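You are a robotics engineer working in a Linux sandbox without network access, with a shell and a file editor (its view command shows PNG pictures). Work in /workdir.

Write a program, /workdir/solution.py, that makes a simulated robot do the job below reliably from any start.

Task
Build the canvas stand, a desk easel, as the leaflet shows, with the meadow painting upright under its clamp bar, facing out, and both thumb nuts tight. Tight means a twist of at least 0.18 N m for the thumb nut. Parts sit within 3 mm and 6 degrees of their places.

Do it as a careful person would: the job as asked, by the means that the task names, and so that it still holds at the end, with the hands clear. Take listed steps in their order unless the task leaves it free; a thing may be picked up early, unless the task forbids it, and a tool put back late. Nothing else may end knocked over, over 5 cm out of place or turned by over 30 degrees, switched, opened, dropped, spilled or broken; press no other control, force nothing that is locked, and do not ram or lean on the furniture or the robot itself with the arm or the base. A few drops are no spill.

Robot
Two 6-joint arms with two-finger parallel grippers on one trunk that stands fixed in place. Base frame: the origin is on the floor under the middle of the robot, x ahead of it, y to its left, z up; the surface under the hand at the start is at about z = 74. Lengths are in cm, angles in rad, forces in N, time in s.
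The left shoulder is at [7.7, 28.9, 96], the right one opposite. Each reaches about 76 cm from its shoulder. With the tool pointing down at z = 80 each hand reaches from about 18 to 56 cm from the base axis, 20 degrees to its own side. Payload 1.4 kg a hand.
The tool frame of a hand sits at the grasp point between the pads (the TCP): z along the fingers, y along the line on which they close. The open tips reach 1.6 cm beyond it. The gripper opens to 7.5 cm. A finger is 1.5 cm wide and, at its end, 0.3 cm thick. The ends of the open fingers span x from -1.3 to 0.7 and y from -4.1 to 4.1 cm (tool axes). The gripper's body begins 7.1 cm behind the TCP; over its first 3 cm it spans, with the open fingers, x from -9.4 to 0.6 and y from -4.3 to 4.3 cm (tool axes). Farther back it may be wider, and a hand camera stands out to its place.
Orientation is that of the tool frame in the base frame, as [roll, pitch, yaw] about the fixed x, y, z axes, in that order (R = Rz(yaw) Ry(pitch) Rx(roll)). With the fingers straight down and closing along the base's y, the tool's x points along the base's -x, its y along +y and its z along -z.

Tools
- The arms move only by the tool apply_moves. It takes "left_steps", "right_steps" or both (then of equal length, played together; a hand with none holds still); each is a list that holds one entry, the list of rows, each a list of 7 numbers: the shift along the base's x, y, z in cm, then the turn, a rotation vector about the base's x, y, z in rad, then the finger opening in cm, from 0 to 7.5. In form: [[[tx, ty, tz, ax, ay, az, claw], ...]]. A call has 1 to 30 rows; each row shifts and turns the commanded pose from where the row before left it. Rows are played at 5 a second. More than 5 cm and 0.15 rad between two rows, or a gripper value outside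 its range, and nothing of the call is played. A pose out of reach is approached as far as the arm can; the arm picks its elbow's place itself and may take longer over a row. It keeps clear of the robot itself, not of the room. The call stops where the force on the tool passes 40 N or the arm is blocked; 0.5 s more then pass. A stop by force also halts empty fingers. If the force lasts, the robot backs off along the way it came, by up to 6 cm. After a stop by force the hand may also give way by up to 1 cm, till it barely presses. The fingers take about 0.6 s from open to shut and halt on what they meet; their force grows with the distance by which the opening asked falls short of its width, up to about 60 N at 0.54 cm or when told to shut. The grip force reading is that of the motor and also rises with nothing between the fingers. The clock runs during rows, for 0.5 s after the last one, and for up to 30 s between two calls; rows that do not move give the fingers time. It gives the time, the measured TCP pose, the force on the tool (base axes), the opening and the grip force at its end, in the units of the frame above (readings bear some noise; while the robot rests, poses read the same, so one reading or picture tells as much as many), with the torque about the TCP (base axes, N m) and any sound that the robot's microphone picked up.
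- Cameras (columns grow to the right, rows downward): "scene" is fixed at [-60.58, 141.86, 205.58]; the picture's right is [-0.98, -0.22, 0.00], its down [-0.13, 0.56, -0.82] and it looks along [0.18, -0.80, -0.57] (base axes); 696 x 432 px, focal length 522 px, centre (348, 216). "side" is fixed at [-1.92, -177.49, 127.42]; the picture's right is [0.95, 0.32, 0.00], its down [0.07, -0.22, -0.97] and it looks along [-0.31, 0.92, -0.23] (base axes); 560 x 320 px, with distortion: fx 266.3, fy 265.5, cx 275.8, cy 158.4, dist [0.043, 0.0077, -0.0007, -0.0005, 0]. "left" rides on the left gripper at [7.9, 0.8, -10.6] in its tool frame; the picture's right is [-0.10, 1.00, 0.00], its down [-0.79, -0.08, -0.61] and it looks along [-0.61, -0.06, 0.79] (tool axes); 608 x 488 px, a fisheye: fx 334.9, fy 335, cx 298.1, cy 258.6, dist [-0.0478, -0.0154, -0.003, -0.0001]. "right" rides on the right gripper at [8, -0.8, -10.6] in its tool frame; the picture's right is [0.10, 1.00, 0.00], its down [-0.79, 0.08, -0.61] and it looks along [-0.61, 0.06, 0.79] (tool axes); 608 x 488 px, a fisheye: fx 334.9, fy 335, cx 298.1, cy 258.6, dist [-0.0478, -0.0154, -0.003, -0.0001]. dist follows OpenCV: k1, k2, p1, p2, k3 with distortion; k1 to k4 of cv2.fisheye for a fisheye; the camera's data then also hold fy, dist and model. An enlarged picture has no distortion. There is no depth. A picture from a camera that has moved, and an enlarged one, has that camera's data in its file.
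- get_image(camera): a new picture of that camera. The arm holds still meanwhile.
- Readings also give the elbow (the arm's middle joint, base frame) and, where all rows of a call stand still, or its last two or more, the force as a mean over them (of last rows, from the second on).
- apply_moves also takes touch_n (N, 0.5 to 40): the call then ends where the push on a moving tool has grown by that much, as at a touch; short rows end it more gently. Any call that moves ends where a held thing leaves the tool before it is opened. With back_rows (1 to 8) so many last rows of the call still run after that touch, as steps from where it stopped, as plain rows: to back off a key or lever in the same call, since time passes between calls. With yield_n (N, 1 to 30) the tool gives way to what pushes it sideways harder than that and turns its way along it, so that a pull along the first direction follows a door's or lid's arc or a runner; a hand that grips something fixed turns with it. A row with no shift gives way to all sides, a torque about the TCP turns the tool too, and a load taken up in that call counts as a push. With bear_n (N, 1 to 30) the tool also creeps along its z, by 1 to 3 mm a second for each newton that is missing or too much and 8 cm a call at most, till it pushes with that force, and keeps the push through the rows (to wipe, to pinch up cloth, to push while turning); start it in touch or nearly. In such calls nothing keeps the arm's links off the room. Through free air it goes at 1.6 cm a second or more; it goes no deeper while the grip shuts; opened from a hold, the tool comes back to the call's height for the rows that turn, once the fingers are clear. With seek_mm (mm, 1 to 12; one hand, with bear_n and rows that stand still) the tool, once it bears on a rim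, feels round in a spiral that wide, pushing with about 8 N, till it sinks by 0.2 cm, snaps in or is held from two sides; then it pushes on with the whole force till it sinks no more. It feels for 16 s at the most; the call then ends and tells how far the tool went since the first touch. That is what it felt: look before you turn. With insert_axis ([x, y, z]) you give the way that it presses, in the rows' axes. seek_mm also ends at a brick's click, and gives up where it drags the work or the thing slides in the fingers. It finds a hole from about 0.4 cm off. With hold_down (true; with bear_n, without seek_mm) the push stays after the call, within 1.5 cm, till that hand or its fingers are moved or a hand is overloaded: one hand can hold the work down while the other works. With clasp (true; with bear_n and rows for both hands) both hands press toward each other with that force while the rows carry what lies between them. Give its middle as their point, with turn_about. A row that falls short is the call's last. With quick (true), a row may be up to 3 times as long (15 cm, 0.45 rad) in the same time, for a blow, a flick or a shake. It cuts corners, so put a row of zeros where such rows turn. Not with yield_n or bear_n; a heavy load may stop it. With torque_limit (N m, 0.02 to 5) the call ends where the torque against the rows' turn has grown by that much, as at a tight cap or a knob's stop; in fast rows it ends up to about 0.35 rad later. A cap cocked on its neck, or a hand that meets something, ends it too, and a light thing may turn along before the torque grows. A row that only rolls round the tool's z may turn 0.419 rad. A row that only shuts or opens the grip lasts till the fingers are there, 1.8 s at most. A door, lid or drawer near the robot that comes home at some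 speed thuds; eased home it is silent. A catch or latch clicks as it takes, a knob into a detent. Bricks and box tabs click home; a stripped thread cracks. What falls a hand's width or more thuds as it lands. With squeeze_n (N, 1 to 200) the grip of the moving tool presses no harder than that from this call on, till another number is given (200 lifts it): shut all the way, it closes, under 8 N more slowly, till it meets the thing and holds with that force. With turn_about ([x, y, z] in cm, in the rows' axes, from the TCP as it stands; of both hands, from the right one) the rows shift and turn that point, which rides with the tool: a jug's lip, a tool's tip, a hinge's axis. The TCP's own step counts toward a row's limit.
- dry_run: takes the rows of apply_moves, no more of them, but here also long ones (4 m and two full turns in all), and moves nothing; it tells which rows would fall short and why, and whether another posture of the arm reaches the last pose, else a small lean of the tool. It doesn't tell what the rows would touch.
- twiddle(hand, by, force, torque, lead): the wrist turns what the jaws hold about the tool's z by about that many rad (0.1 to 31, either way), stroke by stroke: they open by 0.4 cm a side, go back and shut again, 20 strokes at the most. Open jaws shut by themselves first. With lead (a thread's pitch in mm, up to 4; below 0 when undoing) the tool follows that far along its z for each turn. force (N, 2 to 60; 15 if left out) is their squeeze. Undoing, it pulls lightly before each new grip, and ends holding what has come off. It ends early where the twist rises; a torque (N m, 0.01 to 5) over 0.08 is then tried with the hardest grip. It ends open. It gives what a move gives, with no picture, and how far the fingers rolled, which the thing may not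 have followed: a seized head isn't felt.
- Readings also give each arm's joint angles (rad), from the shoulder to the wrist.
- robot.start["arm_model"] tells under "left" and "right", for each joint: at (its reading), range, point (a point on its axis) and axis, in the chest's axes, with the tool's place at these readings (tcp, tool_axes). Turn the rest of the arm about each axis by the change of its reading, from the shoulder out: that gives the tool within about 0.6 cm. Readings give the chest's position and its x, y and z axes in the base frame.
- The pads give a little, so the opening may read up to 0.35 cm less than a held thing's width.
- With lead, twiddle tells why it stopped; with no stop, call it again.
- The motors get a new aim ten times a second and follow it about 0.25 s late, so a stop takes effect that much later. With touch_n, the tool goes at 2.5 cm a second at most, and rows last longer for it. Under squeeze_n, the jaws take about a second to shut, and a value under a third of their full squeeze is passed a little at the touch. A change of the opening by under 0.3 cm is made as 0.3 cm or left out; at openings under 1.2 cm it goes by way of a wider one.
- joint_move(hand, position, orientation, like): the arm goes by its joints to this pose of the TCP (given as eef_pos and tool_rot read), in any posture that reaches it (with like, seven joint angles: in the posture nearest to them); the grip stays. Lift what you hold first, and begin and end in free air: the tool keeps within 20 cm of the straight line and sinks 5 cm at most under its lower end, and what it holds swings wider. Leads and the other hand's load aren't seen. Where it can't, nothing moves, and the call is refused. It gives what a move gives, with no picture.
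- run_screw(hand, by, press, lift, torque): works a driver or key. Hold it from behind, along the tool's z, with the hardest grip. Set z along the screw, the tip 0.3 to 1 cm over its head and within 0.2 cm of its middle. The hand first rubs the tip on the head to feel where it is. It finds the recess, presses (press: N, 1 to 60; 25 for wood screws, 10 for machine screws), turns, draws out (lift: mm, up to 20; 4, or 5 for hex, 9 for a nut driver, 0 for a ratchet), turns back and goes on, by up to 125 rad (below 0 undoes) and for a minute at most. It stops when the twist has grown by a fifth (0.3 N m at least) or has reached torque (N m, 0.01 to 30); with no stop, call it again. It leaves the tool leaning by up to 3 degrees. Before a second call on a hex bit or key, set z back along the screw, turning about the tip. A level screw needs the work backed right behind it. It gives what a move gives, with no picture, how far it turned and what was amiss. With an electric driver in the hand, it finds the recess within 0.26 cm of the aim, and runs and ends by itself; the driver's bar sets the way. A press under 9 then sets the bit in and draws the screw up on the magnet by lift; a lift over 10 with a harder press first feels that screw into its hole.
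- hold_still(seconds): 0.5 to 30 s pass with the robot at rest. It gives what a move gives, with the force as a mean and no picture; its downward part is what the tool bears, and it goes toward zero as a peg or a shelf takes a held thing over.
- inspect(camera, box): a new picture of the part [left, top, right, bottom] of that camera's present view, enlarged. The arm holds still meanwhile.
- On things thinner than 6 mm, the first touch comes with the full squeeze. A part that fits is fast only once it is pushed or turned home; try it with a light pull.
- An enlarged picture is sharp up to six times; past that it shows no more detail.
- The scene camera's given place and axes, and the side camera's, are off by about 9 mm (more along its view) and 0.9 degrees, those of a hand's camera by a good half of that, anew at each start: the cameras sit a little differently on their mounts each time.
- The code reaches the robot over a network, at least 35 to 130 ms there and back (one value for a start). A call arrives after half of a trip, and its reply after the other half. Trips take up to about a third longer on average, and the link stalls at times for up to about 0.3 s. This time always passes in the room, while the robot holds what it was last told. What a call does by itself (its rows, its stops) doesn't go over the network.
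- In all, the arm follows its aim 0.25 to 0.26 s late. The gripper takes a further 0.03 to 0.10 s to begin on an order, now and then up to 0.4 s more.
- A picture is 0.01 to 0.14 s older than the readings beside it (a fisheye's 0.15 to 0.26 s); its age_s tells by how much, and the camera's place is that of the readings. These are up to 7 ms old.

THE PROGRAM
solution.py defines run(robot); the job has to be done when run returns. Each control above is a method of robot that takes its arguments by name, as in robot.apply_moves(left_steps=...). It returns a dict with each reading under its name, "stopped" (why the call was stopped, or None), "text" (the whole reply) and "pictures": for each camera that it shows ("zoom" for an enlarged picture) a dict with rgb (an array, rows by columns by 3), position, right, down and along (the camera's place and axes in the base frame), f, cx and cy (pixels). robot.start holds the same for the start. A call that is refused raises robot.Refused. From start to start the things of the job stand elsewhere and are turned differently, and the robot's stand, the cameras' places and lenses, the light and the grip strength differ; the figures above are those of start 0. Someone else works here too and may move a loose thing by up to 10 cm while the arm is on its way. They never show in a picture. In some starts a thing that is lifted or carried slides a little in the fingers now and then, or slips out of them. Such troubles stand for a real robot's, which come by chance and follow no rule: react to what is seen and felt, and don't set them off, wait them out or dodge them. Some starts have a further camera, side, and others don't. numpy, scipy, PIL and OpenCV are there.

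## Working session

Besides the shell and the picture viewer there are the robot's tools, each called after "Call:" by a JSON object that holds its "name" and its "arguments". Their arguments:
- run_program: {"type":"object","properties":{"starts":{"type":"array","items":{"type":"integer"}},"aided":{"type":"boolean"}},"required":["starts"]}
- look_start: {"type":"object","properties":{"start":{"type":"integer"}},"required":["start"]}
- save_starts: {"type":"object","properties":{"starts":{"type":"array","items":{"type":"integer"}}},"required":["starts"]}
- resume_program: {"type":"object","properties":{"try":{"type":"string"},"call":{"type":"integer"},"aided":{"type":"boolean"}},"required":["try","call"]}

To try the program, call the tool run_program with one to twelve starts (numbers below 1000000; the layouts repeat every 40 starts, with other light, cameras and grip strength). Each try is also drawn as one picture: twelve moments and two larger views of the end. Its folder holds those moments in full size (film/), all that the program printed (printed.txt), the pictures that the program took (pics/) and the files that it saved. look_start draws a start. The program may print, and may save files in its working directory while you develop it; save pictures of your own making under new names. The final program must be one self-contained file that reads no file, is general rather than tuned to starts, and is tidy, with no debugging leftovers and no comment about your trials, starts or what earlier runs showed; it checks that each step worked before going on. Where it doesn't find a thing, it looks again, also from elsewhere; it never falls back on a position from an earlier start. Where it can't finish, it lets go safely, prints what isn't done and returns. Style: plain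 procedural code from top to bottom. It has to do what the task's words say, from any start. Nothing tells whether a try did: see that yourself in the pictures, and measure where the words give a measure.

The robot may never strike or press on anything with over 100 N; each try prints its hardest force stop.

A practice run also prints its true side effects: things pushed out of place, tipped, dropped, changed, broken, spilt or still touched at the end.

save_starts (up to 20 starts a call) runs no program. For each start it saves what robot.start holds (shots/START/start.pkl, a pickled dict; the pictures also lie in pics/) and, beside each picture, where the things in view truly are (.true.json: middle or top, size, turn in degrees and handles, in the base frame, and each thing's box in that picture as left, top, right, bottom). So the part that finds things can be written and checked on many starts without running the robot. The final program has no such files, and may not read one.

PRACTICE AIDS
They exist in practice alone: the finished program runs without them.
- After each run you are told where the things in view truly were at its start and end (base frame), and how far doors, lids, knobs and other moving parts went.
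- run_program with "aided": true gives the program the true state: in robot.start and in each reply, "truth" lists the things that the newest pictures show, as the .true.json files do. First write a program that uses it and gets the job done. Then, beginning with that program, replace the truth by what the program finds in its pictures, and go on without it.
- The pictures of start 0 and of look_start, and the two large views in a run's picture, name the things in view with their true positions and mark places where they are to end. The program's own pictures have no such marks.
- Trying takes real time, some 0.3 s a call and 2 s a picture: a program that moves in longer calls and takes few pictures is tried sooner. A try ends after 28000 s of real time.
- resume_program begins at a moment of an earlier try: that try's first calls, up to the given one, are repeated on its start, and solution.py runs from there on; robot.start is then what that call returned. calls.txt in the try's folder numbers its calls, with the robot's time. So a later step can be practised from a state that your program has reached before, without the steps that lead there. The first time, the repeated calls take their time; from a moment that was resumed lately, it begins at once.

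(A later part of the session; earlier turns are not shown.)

```bash
cd /workdir; cat src/5_vision.py
```

```text
# ------------------------------------------------------------------------------------ pictures

W=1
GOOD = 0.45  # a thing counts as seen when this share of its outline is found
OPPONENTS = np.array([[0.2, 0.3, 0.1], [1.0, -1.0, 0.0], [0.4, 0.4, -0.8]], np.float32)


def project(lens, points):
    x, y, z = np.moveaxis(points, -1, 0)
    if lens.get("model") == "fisheye":
        off = np.hypot(x, y) + 1e-9
        angle = np.minimum(np.arctan2(off, z), 1.45)
        gain = angle * np.polyval([*lens["dist"][::-1], 1], angle * angle) / off
    else:
        gain = 1 / np.maximum(z, 1e-3)
    return np.stack([lens["f"] * gain * x + lens["cx"], lens.get("fy", lens["f"]) * gain * y + lens["cy"]], -1) - 0.5


def rays(lens, pixels):
    """Directions, in the camera's axes, of the pixels of a fisheye picture."""
    flat = (pixels + 0.5 - (lens["cx"], lens["cy"])) / lens["f"]
    angle = length(flat)
    for _ in range(8):
        angle = np.minimum(length(flat) / np.polyval([*lens["dist"][::-1], 1], angle * angle), 1.45)
    return np.concatenate([np.sin(angle)[..., None] * unit(flat), np.cos(angle)[..., None]], -1)


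def sample(image, pixels):
    u, v = np.moveaxis(pixels.astype(np.float32), -1, 0)
    return cv2.remap(image, u, v, cv2.INTER_LINEAR, borderMode=cv2.BORDER_REPLICATE)


def cell(pic, pixels):
    """Row and column of the pixels, held inside the picture."""
    rows, columns = pic.cover.shape
    return (np.clip(pixels[..., 1] + 0.5, 0, rows - 1).astype(int),
            np.clip(pixels[..., 0] + 0.5, 0, columns - 1).astype(int))


def robot_cover(lens, camera):
    """For each pixel the distance from which on the robot or the picture's border hides things."""
    rows, columns = lens["rgb"].shape[:2]
    cover = np.full((rows, columns), 1e3, np.float32)
    centres = np.vstack([ball_centres(h, true_joints(h), S.arm[h].opening) for h in HANDS])
    centres, radii = placed(inv(camera), centres), np.tile(BALL_RADII, 2) + 0.3
    spots = project(lens, centres)
    sizes = length(project(lens, centres + radii[:, None] * unit(np.cross(centres, Z + 0.01 * X))) - spots)
    for k in np.argsort(-length(centres)):
        if centres[k, 2] > radii[k] and np.abs(spots[k]).max() < 5000:
            cv2.circle(cover, tuple(spots[k].astype(int)), int(min(sizes[k], 3000)),
                       float(length(centres[k]) - radii[k] / 2), -1)
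    cv2.rectangle(cover, (0, 0), (columns - 1, rows - 1), 0, 6)
    if lens.get("model") == "fisheye":
        v, u = np.ogrid[:rows, :columns]
        cover[np.hypot(u - lens["cx"], v - lens["cy"]) > 0.95 * lens["f"]] = 0
    return cover


def table_grey(lens, camera, tones):
    """The commonest colour where the middle of the table must be."""
    x, y = grid(np.arange(38, 62, 0.5), np.arange(-45, 45, 0.5))
    pixels = project(lens, placed(inv(camera), np.stack([x, y, TABLE_Z + 0 * x], -1)))
    pixels = pixels[(np.abs(pixels - (304, 160)) < (270, 150)).all(1)]
    found = sample(tones, pixels[None])[0]
    found = found[found[:, 0] > np.percentile(found[:, 0], 25)][::3]
    alike = length(found[:, None, 1:] - found[None, :, 1:]) < 0.07
    plain = np.exp(-(found[:, 2] / 0.6) ** 2)
    return np.median(found[alike[np.argmax(alike.sum(1) * plain)]], 0)


def prepare(hand, lens):
    """A picture with all that the searches and fits need of it."""
    arm, camera = S.arm[hand], camera_chain(hand, S.x)[0]
    zoom = 1.0 if lens.get("model") == "fisheye" else float(np.clip(lens["f"] / 335, 1, 2.5))
    rgb = lens["rgb"].astype(np.float32)
    logs = np.log(cv2.GaussianBlur(rgb, (0, 0), 1.0 * zoom) + 6)
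    tones = np.dstack([logs[..., 1], logs[..., 0] - logs[..., 1], logs[..., 1] - logs[..., 2]])
    if arm.grey is None:
        arm.grey = table_grey(lens, camera, tones)
    tones -= arm.grey
    odds = np.stack([np.exp(-0.5 * (((tones - np.float32(mean)) / np.float32(width)) ** 2).sum(-1))
                     for mean, width in COLOURS.values()])
    odds /= odds.sum(0) + 0.004
    ridge = tones[..., 0] - cv2.GaussianBlur(tones[..., 0], (0, 0), 5 * zoom)
    pale = np.clip(ridge / 0.12, 0, 1) * (odds[0] + odds[CLASSES.index("paper")])
    balance = np.exp([-arm.grey[1], 0, arm.grey[2]]).astype(np.float32)
    return SimpleNamespace(hand=hand, lens=lens, zoom=zoom, cover=robot_cover(lens, camera), grain=None,
                           odds=np.concatenate([odds, pale[None], np.full_like(pale, 0.5)[None]]),
                           image=(cv2.GaussianBlur(rgb, (0, 0), 0.6 * zoom) * balance) @ OPPONENTS.T)


def outline(form, T, pick):
    """For poses T in the camera's axes: which edge samples show, whether on the silhouette, and their
    places and outward directions in the thing's axes."""
    view = unit(inv(T)[:, None, :3, 3] - form.centre[pick])
    first, second = dot(view, form.face[pick]) > 0, dot(view, form.other[pick]) > 0
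    pose, k = np.nonzero((first != second) | (first & (form.radius[pick] < 0.2) & (len(T) == 1)))
    rim, view, k = (first != second)[pose, k], view[pose, k], pick[k]
    across = unit(np.cross(form.tangent[k], view))
    across *= np.sign(dot(across, form.out[k]) + 1e-9)[:, None]
    points = form.centre[k] + form.radius[k, None] * np.where(rim[:, None], across, form.out[k])
    return pose, k, rim, points, across


def contrast(pic, form, T, stride=1):
    """How well each pose lays the thing's silhouette on a patch of its colour, and the samples in view."""
    pose, k, rim, points, across = outline(form, T, np.nonzero(form.colour < len(CLASSES) - 1)[0][::stride])
    pose, k, points, across = pose[rim], k[rim], points[rim], across[rim] * length(form.out[k[rim]])[:, None]
    R = T[pose, :3, :3]
    points, across = (R @ points[..., None])[..., 0] + T[pose, :3, 3], (R @ across[..., None])[..., 0]
    inner, outer = cell(pic, project(pic.lens, points - 0.22 * across)), cell(pic, project(pic.lens, points + 0.45 * across))
    shown = (np.minimum(pic.cover[inner], pic.cover[outer]) > length(points)) & (points[:, 2] > 0)
    colour = form.colour[k]
    value = pic.odds[(colour, *inner)] * (1 - pic.odds[(colour, *outer)]) * (0.6 + 0.4 * pic.odds[(0, *outer)])
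    count = np.bincount(pose, shown, len(T))
    return np.bincount(pose, value * shown, len(T)) / (count + 0.3 * (np.bincount(pose, None, len(T)) - count) + 1), count


def sharpness(pic, form, T):
    """How well each pose lays the thing's silhouette along edges of the picture, whatever their colours."""
    if pic.grain is None:
        across, down = (cv2.Sobel(pic.image, -1, *order) / (pic.image[..., :1] + 15) for order in ((1, 0), (0, 1)))
        grain = np.dstack([dot(across, across), 2 * dot(across, down), dot(down, down)])
        pic.grain = cv2.GaussianBlur(grain / (grain[..., :1] + grain[..., 2:] + 0.05 / pic.zoom ** 2), (0, 0), 1.5 * pic.zoom)
    pose, _, rim, points, across = outline(form, T, np.nonzero(length(form.out) < 1.1)[0])
    pose, points, across = pose[rim], placed(T[pose[rim]], points[rim, None])[:, 0], rotated(T[pose[rim]], across[rim, None])[:, 0]
    pixels = project(pic.lens, points)
    (u, v), spots = unit(project(pic.lens, points + 0.01 * across) - pixels).T, cell(pic, pixels)
    value = dot(pic.grain[spots], np.stack([u * u, u * v, v * v], -1)) * (pic.cover[spots] > length(points))
    return np.bincount(pose, value, len(T)) / (np.bincount(pose, None, len(T)) + 1)


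def scenery(x):
    """All solids of the known things, in the world."""
    names = list(S.things)
    return (np.concatenate([chain(n, x)[0] @ form_of(n).poses for n in names]),
            np.concatenate([form_of(n).half - 0.3 * form_of(n).corner[:, None] * (1, 1, 0) for n in names]))


def hidden(solids, eye, points):
    """Which points lie behind a solid, seen from the eye."""
    poses, half = inv(solids[0]), np.maximum(solids[1][:, None] - 0.06, 0.01)
    start = placed(poses, eye[None])
    way = placed(poses, points) - start + 1e-9
    near, far = (-half - start) / way, (half - start) / way
    enter, leave = np.minimum(near, far).max(-1), np.maximum(near, far).min(-1)
    return ((enter < leave) & (enter < 1) & (leave > 0)).any(0)


def find_edges(pic, name, x, span, solids):
    """Look across each visible edge sample for the edge in the picture, up to span pixels off."""
    form, T, camera = form_of(name), chain(name, x)[0], camera_chain(pic.hand, x)[0]
    pick = np.nonzero((length(form.out) < 1.1) & ((name in KINDS) | (form.colour < len(CLASSES) - 1)))[0]
    _, k, rim, points, across = outline(form, (inv(camera) @ T)[None], pick)
    seen = placed(inv(camera) @ T, points)
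    pixels = project(pic.lens, seen)
    shown = (seen[:, 2] > 1) & (length(seen) > 7.5)
    if name in KINDS:
        shown &= pic.cover[cell(pic, pixels)] > length(seen)
        shown[shown] = ~hidden(solids, camera[:3, 3], placed(T, (points + 0.05 * across)[shown]))
    if (shown & rim).sum() < 6:
        return None
    share = shown[rim].mean()
    k, rim, points, across, seen, pixels = (a[shown] for a in (k, rim, points, across, seen, pixels))
    along = unit(project(pic.lens, seen + 0.01 * rotated(inv(camera) @ T, form.tangent[k])) - pixels)
    normal = along[:, ::-1] * (1, -1)
    normal *= np.sign(dot(normal, project(pic.lens, seen + 0.01 * rotated(inv(camera) @ T, across)) - pixels))[:, None]
    offsets = np.arange(-span - 1, span + 1.1, 0.5)
    track = pixels[:, None] + pic.zoom * offsets[:, None] * normal[:, None]
    profile = sum(sample(pic.image, track + pic.zoom * aside * along[:, None]) for aside in (-1.5, 0, 1.5)) / 3
    slope = length(profile[:, 2:] - profile[:, :-2]) / (profile[..., :1].mean(1) + 15)
    colour, reach = form.colour[k, None], 2 * pic.zoom * normal[:, None]
    agree = pic.odds[(colour, *cell(pic, track - reach))] * (1 - 0.7 * pic.odds[(colour, *cell(pic, track + reach))])
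    agree = np.where(rim[:, None], agree, 0.3)[:, 2:-2]
    peak = (slope[:, 1:-1] >= slope[:, 2:]) & (slope[:, 1:-1] > slope[:, :-2])
    score = peak * np.sqrt(slope[:, 1:-1]) * (0.25 + agree) * np.exp(-(offsets[2:-2] / span) ** 2)
    best, each = score.argmax(1), np.arange(len(k))
    before, top, after = (slope[each, best + d] for d in range(3))
    offset = offsets[best + 2] + 0.25 * (before - after) / np.minimum(before - 2 * top + after, -1e-9)
    weight = peak[each, best] * np.clip((top - 0.02) / 0.05, 0, 1) * np.where(rim, 1, 0.4)
    return SimpleNamespace(k=k, rim=rim, points=points, normal=normal, weight=weight, agree=agree[each, best],
                           target=pixels + pic.zoom * offset[:, None] * normal, offset=offset, shown=share)


def relative_chain(pic, name, x):
    """A thing's pose in the camera's axes, and its step in its own axes for a change of the state."""
    T, J = chain(name, x)
    camera, K = camera_chain(pic.hand, x)
    return inv(camera) @ T, adjoint(inv(T)) @ (J - K)


def edge_information(pic, T, edges, softness, middle):
    """Normal equations of one thing's edge misfits for a step of that thing."""
    pixels = project(pic.lens, placed(T, edges.points))
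    slopes = np.stack([dot(project(pic.lens, placed(T, edges.points + 1e-3 * e)) - pixels, edges.normal) / 1e-3
                       for e in np.eye(3)], 1)
    A, misfit = np.hstack([np.cross(edges.points, slopes), slopes]), dot(edges.target - pixels, edges.normal)
    noise = np.hypot(0.7 * pic.zoom, 0.04 * length(slopes))
    weight = edges.weight / noise ** 2 / (1 + (misfit / (softness * noise)) ** 2) ** 2
    info, pull = A.T @ (A * weight[:, None]), A.T @ (weight * misfit)
    blunt = np.linalg.inv(np.eye(6) + info @ shifted(spread(0.002, 0.02), at(*middle)))
    return blunt @ info, blunt @ pull


def fit(pic, names, x, spans=(7, 5, 3, 2, 2)):
    """Adjust the state so that the things' edges lie on the picture's.  Returns the state, its
    covariance, and for each thing in view the share of its silhouette that was found."""
    P, found = S.P, {}
    for span in spans:
        solids = scenery(x) if S.things else None
        found = {name: find_edges(pic, name, x, span, solids) for name in names}
        found = {name: edges for name, edges in found.items() if edges is not None}
        for softness in (0.8 * span, 0.4 * span + 0.7) if found else ():
            H, info, pull = [], np.zeros((6 * len(found),) * 2), []
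            for k, (name, edges) in enumerate(found.items()):
                T, J = relative_chain(pic, name, x)
                info[6 * k:6 * k + 6, 6 * k:6 * k + 6], b = edge_information(pic, T, edges, softness, form_of(name).middle)
                H.append(J)
                pull.append(b)
            H = np.vstack(H)
            gain = S.P @ H.T @ np.linalg.inv(np.eye(len(H)) + info @ H @ S.P @ H.T)
            step = S.x - x + gain @ (np.concatenate(pull) + info @ H @ (x - S.x))
            x = x + step / max(1, np.abs((H @ step).reshape(-1, 6) / (0.1, 0.1, 0.1, 2, 2, 2)).max())
            P = S.P - gain @ info @ H @ S.P
    return x, P, {name: support(edges) for name, edges in found.items()}


def support(edges):
    good = (np.abs(edges.offset) < 1.3) * edges.weight * np.clip(edges.agree / 0.15, 0, 1)
    return good[edges.rim].sum() / (edges.rim.sum() + 2)


def explore(pic, names, P, x):
    """Random search, within the covariance P, for the state that best lays the things on their colours."""
    values, axes = np.linalg.eigh(P)
    root = (axes * np.sqrt(np.maximum(values, 0))).T
    chains = [(form_of(name), *relative_chain(pic, name, x)) for name in names]
    elite = np.zeros((1, STATE))
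    for scale in (1.3, 0.6, 0.3, 0.15, 0.07):
        trials = elite[S.random.integers(len(elite), size=700)] + scale * S.random.normal(size=(700, STATE)) @ root
        trials = np.vstack([elite, trials])
        score = 0
        for form, T, J in chains:
            poses = nudge(trials @ (adjoint(T) @ J).T) @ T if len(names) > 1 else T @ nudge(trials @ J.T)
            score = score + contrast(pic, form, poses, 3 if len(names) > 1 else 1)[0] * np.sqrt(form.reach)
        if len(names) == 1 and S.things[names[0]].parent in HANDS:
            score = score + W * sharpness(pic, form, poses) * np.sqrt(form.reach)
        elite = trials[np.argsort(-score)[:int(2 + 10 * scale)]]
    return x + elite[0]


def doubt(pic, name, P):
    """By how many pixels the thing may be off in the picture."""
    T, J = relative_chain(pic, name, S.x)
    form = form_of(name)
    points = form.skin[::7]
    G = np.concatenate([-skew(points), np.tile(np.eye(3), (len(points), 1, 1))], -1) @ J
    return 335 * np.mean(np.sqrt(dot(G @ P, G).sum(-1)) / length(placed(T, points)))


def shown_share(pic, name):
    """The share of a thing's outline that should show in the picture."""
    edges = find_edges(pic, name, S.x, 2, scenery(S.x))
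    return 0 if edges is None else edges.shown


def track(pic, names):
    """Fit some things together and take over what those with enough support tell."""
    start = S.x
    x, P, shares = fit(pic, names, start)
    if names and sum(shares.values()) < 0.85 * len(names) and np.median([doubt(pic, name, S.P) for name in names]) > 4.5:
        guess = explore(pic, names, S.P, S.x)
        other = fit(pic, names, guess)
        if sum(other[2].values()) > sum(shares.values()) + 0.03 * len(names):
            start, (x, P, shares) = guess, other
    good = [name for name in shares if shares[name] > GOOD]
    if good and len(good) < len(shares):
        x, P, _ = fit(pic, good, start)
    if good:
        commit(x, P)
    for name in good:
        S.things[name].firm = True
    return shares


def slack(name):
    """Covariance of what may have happened to a thing unseen."""
    if S.things[name].parent in HANDS:
        return shifted(spread((0.01, 0.15, 0.01), (0.5, 0.03, 0.5)), inv(S.things[name].pose) @ at(*PAD))
    return table_spread(where(name), 0.12, 1.0)


def pooled(shares, sizes):
    """The support of several things taken as one."""
    return sum(shares.get(name, 0) * size for name, size in sizes.items()) / sum(sizes.values())


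def regain(pic, name, sizes):
    """Look for a thing, with what it carries, in a wider range round its place; only a clear find is kept."""
    before, laden = deepcopy((S.x, S.P, S.things)), bool(children(name))
    loosen(name, slack(name) * min(1 + laden * (2 - S.things[name].trust), 5) ** 2)
    shares = track(pic, list(sizes))
    if pooled(shares, sizes) > (0.55 if len(sizes) > 2 else 0.65):
        return shares
    S.x, S.P, S.things = before
    return {}


def absorb(pic):
    """Bring the belief in line with a picture.  Returns the support of each thing that should show."""
    due = {name: find_edges(pic, name, S.x, 2, scenery(S.x)) for name in S.things}
    groups = {name: {part: due[part].rim.sum() for part in [name] + children(name) if due[part]}
              for name in S.things if S.things[name].parent != "base"}
    shares = track(pic, [part for name, group in groups.items() if S.things[name].firm for part in group])
    for name, group in groups.items():
        if group and not S.things[name].firm:
            shares.update(track(pic, list(group)))
        if name in shares and S.things[name].parent != OTHER[pic.hand]:
            if pooled(shares, group) < GOOD and (due[name].shown > 0.35 or sum(group.values()) > 120):
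                shares.update(regain(pic, name, group))
            shares[name] = max(shares.get(name, 0), pooled(shares, group))
    return shares


def claimed(pic, names):
    """Mask of the pixels that these things fill."""
    mask, camera = np.zeros(pic.cover.shape, np.uint8), inv(camera_chain(pic.hand, S.x)[0])
    for name in names:
        form = form_of(name)
        for T, half in zip(camera @ where(name) @ form.poses, form.half):
            cuts = [np.linspace(-h, h, int(h / 4) + 2) for h in half + 0.1]
            for a, b, c in zip(*grid(*(range(len(cut) - 1) for cut in cuts))):
                corners = placed(T, np.stack(grid(cuts[0][a:a + 2], cuts[1][b:b + 2], cuts[2][c:c + 2]), -1))
                if corners[:, 2].min() > 1:
                    cv2.fillConvexPoly(mask, cv2.convexHull(project(pic.lens, corners).astype(np.int32)), 1)
    return mask > 0


def likeliest(pic, name, lie):
    """Score and pose on the table that best suit a thing which may lie, that way up, anywhere in the picture."""
    form, camera = form_of(name), camera_chain(pic.hand, S.x)[0]
    colour = np.bincount(form.colour[form.colour < len(CLASSES) - 1]).argmax()
    taken = claimed(pic, set(S.things) - {name, *children(name)})
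    pixels = np.argwhere((pic.odds[colour] > 0.5) & (pic.cover > 100) & ~taken)[:, ::-1]
    if len(pixels) < 10:
        return 0, None
    count = min(30000, 40 * len(pixels))
    sight = rotated(camera, rays(pic.lens, pixels[S.random.integers(len(pixels), size=count)].astype(float)))
    yaw = S.random.uniform(-PI, PI, count)
    poses = turn(2, yaw / 5 - PI / 2 if name == "leaflet" else yaw) @ lie
    anchors = (form.centre - 0.25 * form.out)[form.colour == colour]
    anchors = anchors[S.random.integers(len(anchors), size=(2, count))]
    anchors = anchors[0] + (anchors[1] - anchors[0]) * S.random.uniform(0, name not in ("cup", "painting"), (count, 1))
    anchors = placed(poses, anchors[:, None])[:, 0]
    spots = camera[:3, 3] + sight * ((anchors[:, 2] - camera[2, 3]) / np.minimum(sight[:, 2], -1e-3))[:, None] - anchors
    poses = (at(spots[:, 0], spots[:, 1]) @ poses)[(np.abs(spots[:, :2] - (55, 0)) < (40, 70)).all(1)]
    for keep, stride, jitter in ((150, 3, 0), (40, 2, 0.08), (20, 2, 0.04), (10, 1, 0.02), (1, 1, 0.01)):
        if not len(poses):
            return 0, None
        if jitter:
            poses = np.repeat(poses, 1500 // len(poses), 0)
            dx, dy, yaw = jitter * S.random.normal(size=(3, len(poses))) * (np.arange(len(poses)) % 10 > 0)
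            middles = at(*placed(poses, form.middle[None])[:, 0].T)
            poses = middles @ at(dx * (2 + form.reach), dy * (2 + form.reach)) @ turn(2, yaw) @ inv(middles) @ poses
        score = contrast(pic, form, inv(camera) @ poses, stride)[0]
        score *= ~taken[cell(pic, project(pic.lens, placed(inv(camera) @ poses, form.middle[None])[:, 0]))]
        order = np.argsort(-score)[:keep]
        poses, score = poses[order], score[order]
    return score[0], poses[0]


def evidence(pic, name, x):
    """By how much a thing's edges that are found in the picture, inner ones too, outweigh those that are not."""
    edges = find_edges(pic, name, x, 2, scenery(x))
    return np.sum(np.exp(-(edges.offset / 0.9) ** 2) * edges.weight / np.where(edges.rim, 1, 0.4) - 0.4) if edges else -np.inf


def settle(pic, name, guesses):
    """Fit a thing on the table from rough poses, and from their look-alike turns; keep the best if it is good."""
    form, before, fits = form_of(name), (S.x.copy(), S.P.copy(), dict(S.things)), []
    for guess in guesses + [T @ form.flip for T in guesses if form.flip is not None]:
        put(name, "table", guess, table_spread(guess, 0.5, 10))
        x, P, shares = fit(pic, [name], S.x, (9, 7, 5, 3, 3, 2, 2))
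        if shares.get(name, 0) > 0.55 and (form.reach > 4 or shown_share(pic, name) > 0.7):
            fits.append((evidence(pic, name, x) if len(guesses) > 1 else shares[name], x, P, S.things[name]))
    S.x, S.P, S.things = before
    if fits:
        _, x, P, S.things[name] = max(fits, key=lambda found: found[0])
        S.things[name].firm, S.things[name].trust = True, 0
        commit(x, P)
    return bool(fits)


def discover(pic, name):
    """Search the whole picture for a thing on the table; one that has been handled may lie any way up."""
    lies = form_of(name).lies if name in S.handled else [at(z=REST_FLOOR * (name == "painting")) @ form_of(name).lies[0]]
    found = settle(pic, name, [T for score, T in (likeliest(pic, name, lie) for lie in lies) if score > 0.25])
    if found and name in S.handled:
        S.tumbled.add(name)
    return found
```

```bash
cd /workdir; cat src/6_planning.py src/6b_grips.py
```

```text
# ------------------------------------------------------------------------------------ reach and room

TRUNK = shape([box(at(3, 0, 82), (28, 87, 10), None), box(at(-5, 0, 100), (10, 10, 120), None),
               box(at(6, 30, 94), (11, 11, 16), None), box(at(6, -30, 94), (11, 11, 16), None),
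               box(at(65, 76, 88), (60, 16, 28), None), box(at(65, -76, 88), (60, 16, 28), None)])
BALL_SLACK = np.r_[0.3 * (HAND_BALLS[:, 4] == 0), [0.8] * len(ARM_BALLS)]
FLOOR_CREDIT = np.r_[0.15 * (HAND_BALLS[:, 2] > 0), [0] * len(ARM_BALLS)]  # fingertips may go nearer to the table
OUTER_BALLS = np.r_[np.arange(len(HAND_BALLS)), np.arange(3, len(ARM_BALLS)) + len(HAND_BALLS)]
HORIZON = 4.0
HOME = {hand: np.array([0.55 * SIDE[hand], -0.55, 1.95, 1.25, 0, 0]) for hand in HANDS}


def reach(hand, T):
    """True joint angles for tool poses, and the room (about in rad) that is left to the arm's limits."""
    offsets, _, flange = S.x[ARM_SLOT[hand]].reshape(6, 6)[:3]
    joints, stretch = arm_joints(true_root(hand), T @ inv(nudge(flange)))
    read = joints - offsets
    return joints, np.minimum(np.minimum(read - JOINT_LOW, JOINT_HIGH - read).min(-1), stretch / 5)


def layout(*without):
    """Shapes and world poses of the things that lie or stand about."""
    return [(form_of(name), where(name) if name in S.things else thing.pose) for name, thing in {**S.last_seen, **S.things}.items()
            if name not in without and thing.parent not in (*HANDS, *without) and (name in S.things or thing.parent == "table")]


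def stand_before(name, site):
    """Shapes and world poses of the stand at a site, as it is when this part's turn comes."""
    earlier = list(SEATS)[:list(SEATS).index(name)] if name in SEATS else []
    return [(form_of("base"), site)] + [(form_of(part), site @ SEATS[part][0]) for part in earlier]


def gap_to(form, T, points, radii=0.0):
    """How far balls stay from a thing, up to the horizon."""
    radii, gaps = np.broadcast_to(radii, points.shape[:-1]), np.full(points.shape[:-1], HORIZON)
    near = length(points - placed(T, form.middle[None])) < form.reach + HORIZON + radii
    gaps[near] = np.minimum(depth_to(T @ form.poses, form.half, form.corner, points[near]).min(0) - radii[near], HORIZON)
    return gaps.min(-1)


def arm_gap(hand, joints, opening, world):
    """How far an arm stays from the table, the trunk and the things."""
    centres, radii = ball_centres(hand, joints, opening)[..., OUTER_BALLS, :], (BALL_RADII + BALL_SLACK)[OUTER_BALLS]
    as_read = arm_frames(S.arm[hand].root, joints - S.x[ARM_SLOT[hand]][:6])[-1]  # the robot's own guard goes by this
    gaps = [(centres[..., 2] - TABLE_Z - radii + FLOOR_CREDIT[OUTER_BALLS]).min(-1), gap_to(TRUNK, EYE, centres, radii),
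            gap_to(TRUNK, EYE, placed(as_read, gripper_points(opening)), HAND_BALLS[:, 3] + 0.5)]
    return np.minimum.reduce(gaps + [gap_to(form, T, centres, radii) for form, T in world])


def thing_gap(name, poses, world):
    """How far a thing in each of these poses stays from the trunk and the other things."""
    form = form_of(name)
    skin = placed(poses, form.skin[::2])
    gaps = gap_to(TRUNK, EYE, skin)
    for other, T in world:
        near = length(placed(poses, form.middle[None]) - placed(T, other.middle[None]))[..., 0] \
            < form.reach + other.reach + HORIZON
        if near.any():
            theirs = placed(inv(poses[near]) @ T, other.skin[::3])
            gaps[near] = np.minimum.reduce([gaps[near], gap_to(other, T, skin[near]), gap_to(form, EYE, theirs)])
    return gaps


def bulk(hand, joints, load=True):
    """An arm and what it holds as balls: centres and radii."""
    centres = [ball_centres(hand, joints, S.arm[hand].opening)]
    for name in children(hand) if load else ():
        centres.append(placed(true_frames(hand, joints)[-1] @ S.things[name].pose, form_of(name).skin[::6]))
    centres = np.concatenate(centres, -2)
    return centres, np.r_[BALL_RADII, np.zeros(centres.shape[-2] - len(BALL_RADII))]


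def balls_gap(mine, my_radii, theirs, their_radii):
    squares = dot(mine, mine)[..., None] + dot(theirs, theirs)[..., None, :] - 2 * mine @ np.swapaxes(theirs, -1, -2)
    return ((np.sqrt(np.maximum(squares, 0)) - their_radii).min(-1) - my_radii).min(-1)


def mutual_gap(hand, joints, others, load=True):
    """How far an arm stays from the other arm in any of the given postures."""
    mine = bulk(hand, joints)
    return np.minimum.reduce([balls_gap(*mine, *bulk(OTHER[hand], other, load)) for other in np.atleast_2d(others)])


def travel_gap(hand, joints, world):
    """The least gap of an arm with its load in these postures."""
    gaps = np.minimum(arm_gap(hand, joints, S.arm[hand].opening, world),
                      mutual_gap(hand, joints, true_joints(OTHER[hand])) - 2)
    for name in children(hand):
        poses = true_frames(hand, joints)[-1] @ S.things[name].pose
        skin = placed(poses, form_of(name).skin[::3])
        links = ball_centres(hand, joints, 0)[..., len(HAND_BALLS):len(HAND_BALLS) + 11, :]
        gaps = np.minimum.reduce([gaps, thing_gap(name, poses, world), skin[..., 2].min(-1) - TABLE_Z,
                                  length(skin[..., None, :] - links[..., None, :, :]).min((-1, -2)) - 4.5])
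    return gaps


def waypoints(hand, start, goal, world, margin):
    """Postures to go by: ways out of a cramped start and goal, and a scatter between them with the arm raised."""
    low, high, count = JOINT_LOW + 0.15, JOINT_HIGH - 0.15, 500
    groups = []
    for end in (start, goal):
        near = np.clip(end + S.random.uniform(0.05, 0.25, (200, 1)) * S.random.normal(size=(200, 6)), low, high)
        groups.append(near[np.argsort(3 * np.abs(near - end).max(1) - travel_gap(hand, near, world))[:10]])
    vias = start + S.random.uniform(0, 1, (count, 1)) * (goal - start) + S.random.uniform(0, 1, (count, 1)) * (
        S.random.normal(size=(count, 6)) * 0.6 - (0, 0.7, 0, 0, 0, 0))
    vias = np.clip(vias, low + (0, 0.45, 0.55, 0, 0, 0), high)
    return np.vstack([start, goal, *groups, vias[travel_gap(hand, vias, world) > margin + 0.5][:70]])


def route(hand, goal, margin=2.5):
    """Joint waypoints from where the arm is to the goal, clear of everything; None if none is found."""
    world, start = layout(), true_joints(hand)
    ends = travel_gap(hand, np.array([start, goal]), world)

    def free(a, b):
        way = np.linspace(a, b, int(np.abs(b - a).max() / 0.025) + 2)
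        need = np.minimum.reduce([margin + 0 * way[:, 0], ends[0] - 0.3 + 6 * np.abs(way - start).max(1),
                                  ends[1] - 0.3 + 6 * np.abs(way - goal).max(1)])
        return all((travel_gap(hand, way[part], world) >= need[part]).all()
                   for part in (slice(2, None, 5), slice(None)) if len(way[part]))

    if mutual_gap(hand, goal, true_joints(OTHER[hand]), load=False) < 1.5:
        return None
    if free(start, goal):
        return np.array([goal])
    nodes, checked = waypoints(hand, start, goal, world, margin), set()
    effort = length((nodes[:, None] - nodes) * (1.5, 1.5, 1.2, 0.7, 0.7, 0.5)) + 0.2
    for _ in range(200):
        before, path = dijkstra(effort, indices=1, return_predecessors=True)[1], [0]
        while path[-1] != 1 and before[0] >= 0:
            path.append(before[path[-1]])
        for a, b in zip(path, path[1:]):
            if (a, b) not in checked and not free(nodes[a], nodes[b]):
                effort[[a, b]] *= 1.04
                effort[:, [a, b]] *= 1.04
                effort[a, b] = effort[b, a] = np.inf
                break
            checked.add((a, b))
        else:
            return nodes[path[1:]] if len(path) > 1 else None
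    return None
# ------------------------------------------------------------------------------------ grips

HAND_GAP = 2.5
PLAY, RELEASE = 1.8, 1.2  # the fingers open this much wider than a thing, to take it and to leave it
SQUEEZE = {"nut": 30, "cup": 15, "painting": 30}
ALL_ROUND = np.arange(24) * PI / 12
FROM_ABOVE = PI + np.arange(8) * PI / 18


def grips_across(axis, width, anchors, angles=ALL_ROUND, aside=PAD[0]):
    """Tool poses that close along one axis of a thing, with the pads' tips at the anchors."""
    k, angle, spin = grid(range(len(anchors[0])), angles, (0, PI))
    across = (turn(2, -PI / 2), EYE, turn(0, PI / 2))[axis]
    poses = at(*np.array(anchors)[:, k]) @ across @ turn(1, angle) @ turn(2, spin) @ at(-aside, 0, -PAD[2])
    return poses, np.full(len(poses), float(width))


def with_raised(form, poses, width):
    """Adds the same grips raised as far as the table demands, for each way the thing can lie."""
    T = np.array(form.lies)[:, None] @ poses
    height = placed(T, gripper_points(width + PLAY))[..., 2] - (BALL_RADII + BALL_SLACK - FLOOR_CREDIT)[:len(HAND_BALLS)]
    lift = TABLE_Z + 0.45 - height.min(-1)
    keep = (np.abs(T[..., 2, 1]) < 0.1) & (lift > 0.05) & (lift < 1.3)
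    raised = inv(np.array(form.lies))[:, None] @ at(z=lift) @ T
    return np.concatenate([poses, raised[keep]]), np.r_[width, np.broadcast_to(width, keep.shape)[keep]]


def grip_set(kind, weight, *groups):
    """All grips of a thing that give the pads enough hold, each with a cost for its weakness."""
    form, squeeze = SHAPES[kind], SQUEEZE.get(kind, 55)
    poses, width = with_raised(form, *(np.concatenate(parts) for parts in zip(*groups)))
    x, z = grid(np.arange(-1.1, 0.6, 0.2), np.arange(-1.1, 1.6, 0.2))
    pad = np.stack([x, 0 * x, z], -1)
    touch = np.ones((len(poses), len(pad)), bool)
    for side in (-1, 1):
        points = placed(poses @ at(y=side * (width / 2 - 0.15)), pad)
        touch &= depth_to(form.poses, form.half, form.corner, points).min(-2) < 0
    count = touch.sum(1) + 1e-9
    centre = touch @ pad / count[:, None]
    radius = (touch * length(pad - centre[:, None])).sum(1) / count + 1e-3
    lever = length((placed(inv(poses), form.middle[None])[:, 0] - centre) * (1, 0, 1))
    cost = 10 / count + weight * lever / (radius * squeeze)
    palm = gap_to(form, EYE, placed(poses, gripper_points(np.minimum(width + PLAY, 7.5))), HAND_BALLS[:, 3])
    keep = (count > 15) & (cost < 1.8) & (palm > 0.6)
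    return SimpleNamespace(pose=poses[keep], width=width[keep], cost=cost[keep], least=0.35,
                           number=np.arange(keep.sum()))


def bar_grips(kind, weight, places):
    form = SHAPES[kind]
    (_, wide, thick), (_, y, z) = 2 * form.half[0], form.poses[0][:3, 3]
    return grip_set(kind, weight, grips_across(1, wide, grid(places, [y], [z])), grips_across(2, thick, grid(places, [y], [z])))


def all_grips():
    socket_tops = placed(RISE, np.array([[-6, 0, -2.2], [6, 0, -2.2]])).T
    return {
        "base": grip_set("base", 4, grips_across(0, 3.6, socket_tops)),
        "upright": grip_set("upright", 0.25, grips_across(0, 2.0, grid([0], [0], (6, 8, 10.5))),
                            grips_across(0, 1.4, grid([0], [0], (14, 19))), grips_across(1, 1.2, grid([0], [0], (8, 15)))),
        "ledge": bar_grips("ledge", 1.0, (-8.8, -7.8, -4, 0, 4, 7.8, 8.8)),
        "back rail": bar_grips("back rail", 0.45, (0, 3.5, 5.5, 6.7)),
        "clamp bar": bar_grips("clamp bar", 0.8, (-6.7, -4, 0, 4, 6.7)),
        "head rail": bar_grips("head rail", 0.3, (0, 3.5, 6.7)),
        "nut": grip_set("nut", 0.3, grips_across(1, 2.6, grid([0], [0], [1.1]), FROM_ABOVE, 0),
                        grips_across(1, 2.6, grid([0], [0], [0.9]), ALL_ROUND[:10:3], 0), grips_across(2, 1.4, grid([0], [0], [0.7]))),
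        "cup": grip_set("cup", 0.3, grips_across(1, 3.7, grid([0], [0], (2.1, 3)), ALL_ROUND[:13]),
                        grips_across(2, 4.2, grid([0], [0], [2.1]))),
        "painting": grip_set("painting", 0.8, grips_across(1, 1.6, grid((-7, -3, 0, 3, 7), [0], (10.9, 11.7))),
                             grips_across(1, 1.6, grid((-7.5, 7.5), [0], (5.5, 8.5))), grips_across(1, 1.6, grid((-4, 4), [0], [1.6]))),
    }


GRIPS = all_grips()


def few(grips, extra, count=None):
    """A varied handful of the cheapest grips, with an extra cost added."""
    cost = grips.cost + extra
    k = np.argsort(cost + S.random.uniform(0, 0.6, len(cost)))[:np.isfinite(cost).sum()][:count]
    return SimpleNamespace(pose=grips.pose[k], width=grips.width[k], cost=cost[k], least=grips.least, number=grips.number[k])


def present_grip(name):
    """The grip that a hand has on a thing; it is judged less strictly than one that is only planned."""
    return SimpleNamespace(pose=inv(S.things[name].pose)[None], width=np.array([S.arm[S.things[name].parent].opening]),
                           cost=np.zeros(1), least=0.02, number=np.zeros(1, int))


def backed(T, distance, upward=0.8):
    """Tool poses drawn back and up from a grip, in the plane of the fingers."""
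    y, z = T[..., :3, 1], T[..., :3, 2]
    return at(*np.moveaxis(distance * unit(upward * (Z - y * y[..., 2:]) - z), -1, 0)) @ T


def path_cost(hand, poses, opening, world, least):
    """Cost of taking the tool through each column of poses; infinite where it cannot go.
    Without a world only the arm's reach is judged."""
    joints, room = reach(hand, poses)
    room = np.where(np.abs(np.diff(joints, axis=0)).max(0).max(-1) < 1.2, room.min(0), 0)
    cost = np.where(room > least / 6, 0.08 / np.maximum(room, 0.05), np.inf)
    for posture in S.shunned[hand]:
        cost += 1.5 * (np.abs(joints[0] - posture).max(-1) < 0.25)
    for station in joints if world is not None else ():
        left = np.isfinite(cost)
        gap = arm_gap(hand, station[left], np.broadcast_to(np.minimum(opening, 7.5), cost.shape)[left], world)
        cost[left] += np.where(gap > least, 0.3 / len(joints) / np.maximum(gap, 0.3), np.inf)
    return cost


def table_cost(hand, name, T, world, grips):
    """Cost of picking up or putting down a thing at T, for each twin turn and grip."""
    poses = T[..., None, None, :, :] @ form_of(name).twins[:, None] @ grips.pose
    cost = path_cost(hand, np.stack([poses, backed(poses, 5), at(z=4.5) @ poses]), grips.width + PLAY, world, grips.least)
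    return cost + np.where(np.abs(poses[..., 2, 1]) < 0.15, 0, np.inf)


TIPS = np.arange(8) * 0.14


def tipping(T, grip, angle, share):
    """Tool poses that tip the painting, standing at T, toward the robot by an angle while the fingers close.
    The hand keeps its own tilt; the painting turns about the near edge of its rest until the two agree."""
    facing = np.sign(T[0, 1])
    hinge, pads = at(0, -3 * facing, -REST_FLOOR), at(*np.moveaxis(placed(grip, PAD[None])[..., 0, :], -1, 0))
    return (T @ hinge @ turn(0, facing * angle * share) @ inv(hinge)
            @ pads @ turn(0, facing * angle * (1 - share)) @ inv(pads) @ grip)


def tipping_cost(hand, T, world, grips):
    """Cost of taking the painting out of its rest, for each angle of tipping and grip."""
    first, last = (tipping(T, grips.pose, TIPS[:, None], share) for share in (0, 1))
    poses = np.stack([first, backed(first, 5), last, last @ inv(grips.pose) @ at(z=4.5) @ grips.pose])
    cost = path_cost(hand, poses, grips.width + PLAY + 3 * TIPS[:, None], world, grips.least)
    from_above = (grips.pose[:, 2, 2] < -0.8) & (grips.pose[:, 2, 3] > 11)
    return cost + np.where(from_above | (TIPS[:, None] == 0), 2.5 * TIPS[:, None], np.inf)


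def seat_path(name):
    """Poses, relative to its seat, that a part passes on its way there; the first is the seat itself."""
    entry = SEATS[name][1][0]
    if KINDS[name] == "nut":
        return at(z=[THREAD, THREAD, 1, 1.2, entry + 1]) @ turn(2, np.array([0, -0.9, 0, 0.9, 0]))
    return at(y=-2.5 * (name == "painting") * np.array([0, 0, 1]), z=[0, entry / 2, entry + 3])


def seat_cost(hand, name, base, world, grips):
    """Cost of mounting a part on the base, for each twin turn and grip."""
    path = (base @ SEATS[name][0] @ seat_path(name))[:, None, None] @ form_of(name).twins[:, None] @ grips.pose
    screwed = KINDS[name] == "nut"
    cost = path_cost(hand, np.concatenate([backed(path[:1], 2 if screwed else 5), path]), grips.width + RELEASE, world, grips.least)
    lever = np.abs(placed(grips.pose, PAD[None])[:, 0, 0]) * (name in BARS)
    unfit = (screwed & (grips.pose[:, 2, 2] > -0.99)) | (lever * (name == "head rail") > 4.5)
    return cost + np.where(unfit, np.inf, (0.15 + 0.15 * S.setbacks) * lever)


def hands_gap(mine, my_width, theirs, their_width):
    """About how far apart two hands stay with these grips, as one comes in and the other leaves."""
    some = slice(len(HAND_BALLS) - 1, 0, -3)
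    a, b = ([placed(poses @ at(z=back), gripper_points(width + PLAY)[..., some, :]) for back in (0, -5)]
            for poses, width in ((mine, my_width), (theirs, their_width)))
    return np.minimum.reduce([balls_gap(a[i], HAND_BALLS[some, 3], b[j], HAND_BALLS[some, 3])
                              for i, j in ((0, 0), (0, 1), (1, 0))]) - 0.5


def air_poses(name, count):
    """Random poses of a thing in the air between the arms."""
    poses = at(*S.random.uniform((26, -28, 88), (54, 28, 118), (count, 3)).T)
    poses[:, :3, :3] = Rotation.from_quat(S.random.normal(size=(count, 4))).as_matrix()
    return poses @ at(*-form_of(name).middle)


def pass_costs(name, giver, offered, asked):
    """Rough cost of passing a thing on, for each offered grip, twin turn and asked grip."""
    poses, theirs = air_poses(name, 1200), form_of(name).twins[:, None] @ asked.pose
    reached = np.array([reach(OTHER[giver], T @ theirs)[1] > 0.13 for T in poses[:, None, None]], np.float32)
    costs = np.full((len(offered.cost), *theirs.shape[:2]), np.inf)
    for k, (grip, width) in enumerate(zip(offered.pose, offered.width)):
        shared = reached[reach(giver, poses @ grip)[1] > 0.13].sum(0) + 1e-3
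        gap = hands_gap(grip, width, theirs, asked.width)
        costs[k] = np.where((gap > HAND_GAP) & (shared > 1), 1 / np.maximum(gap, 1) + 2 / np.sqrt(shared), np.inf)
    return costs + asked.cost


def plan_handover(name, giver, offered, asked):
    """Where in the air the other hand can take a thing over.  Returns the cost, the giver's grip number,
    the thing's pose, and the twin turn and grip number of the taker."""
    if not len(offered.cost) or not len(asked.cost):
        return (np.inf,)
    form, taker, world, poses = form_of(name), OTHER[giver], layout(name), air_poses(name, 4000)
    costs = pass_costs(name, giver, offered, asked) + offered.cost[:, None, None]
    order = np.argsort(costs + S.random.uniform(0, 0.7, costs.shape), None)[:min(20, np.isfinite(costs).sum())]
    if not len(order):
        return (np.inf,)
    a, twin, b = np.unravel_index(order, costs.shape)
    mine, theirs = (np.stack([grips, grips @ at(z=-5)]) for grips in (offered.pose[a], form.twins[twin] @ asked.pose[b]))
    total = costs[a, twin, b] + sum(path_cost(hand, poses[:, None] @ way[:, None], 0, None, 0.7)
                                    for hand, way in ((giver, mine), (taker, theirs)))
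    for p, k in zip(*np.unravel_index(np.argsort(total, None)[:min(150, np.isfinite(total).sum())], total.shape)):
        my_joints, their_joints = reach(giver, poses[p] @ mine[:, k])[0], reach(taker, poses[p] @ theirs[:, k])[0]
        my_opening, their_opening = offered.width[a[k]] + PLAY, asked.width[b[k]] + PLAY
        gaps = balls_gap(ball_centres(giver, my_joints[:, None], my_opening), BALL_RADII,
                         ball_centres(taker, their_joints, their_opening), BALL_RADII)
        if min(gaps.min(), arm_gap(giver, my_joints, my_opening, world).min(), arm_gap(taker, their_joints, their_opening, world).min(),
               thing_gap(name, poses[p][None], world)[0], placed(poses[p], form.skin)[:, 2].min() - TABLE_Z - 3) > HAND_GAP:
            return total[p, k], offered.number[a[k]], poses[p], twin[k], asked.number[b[k]]
    return (np.inf,)
```

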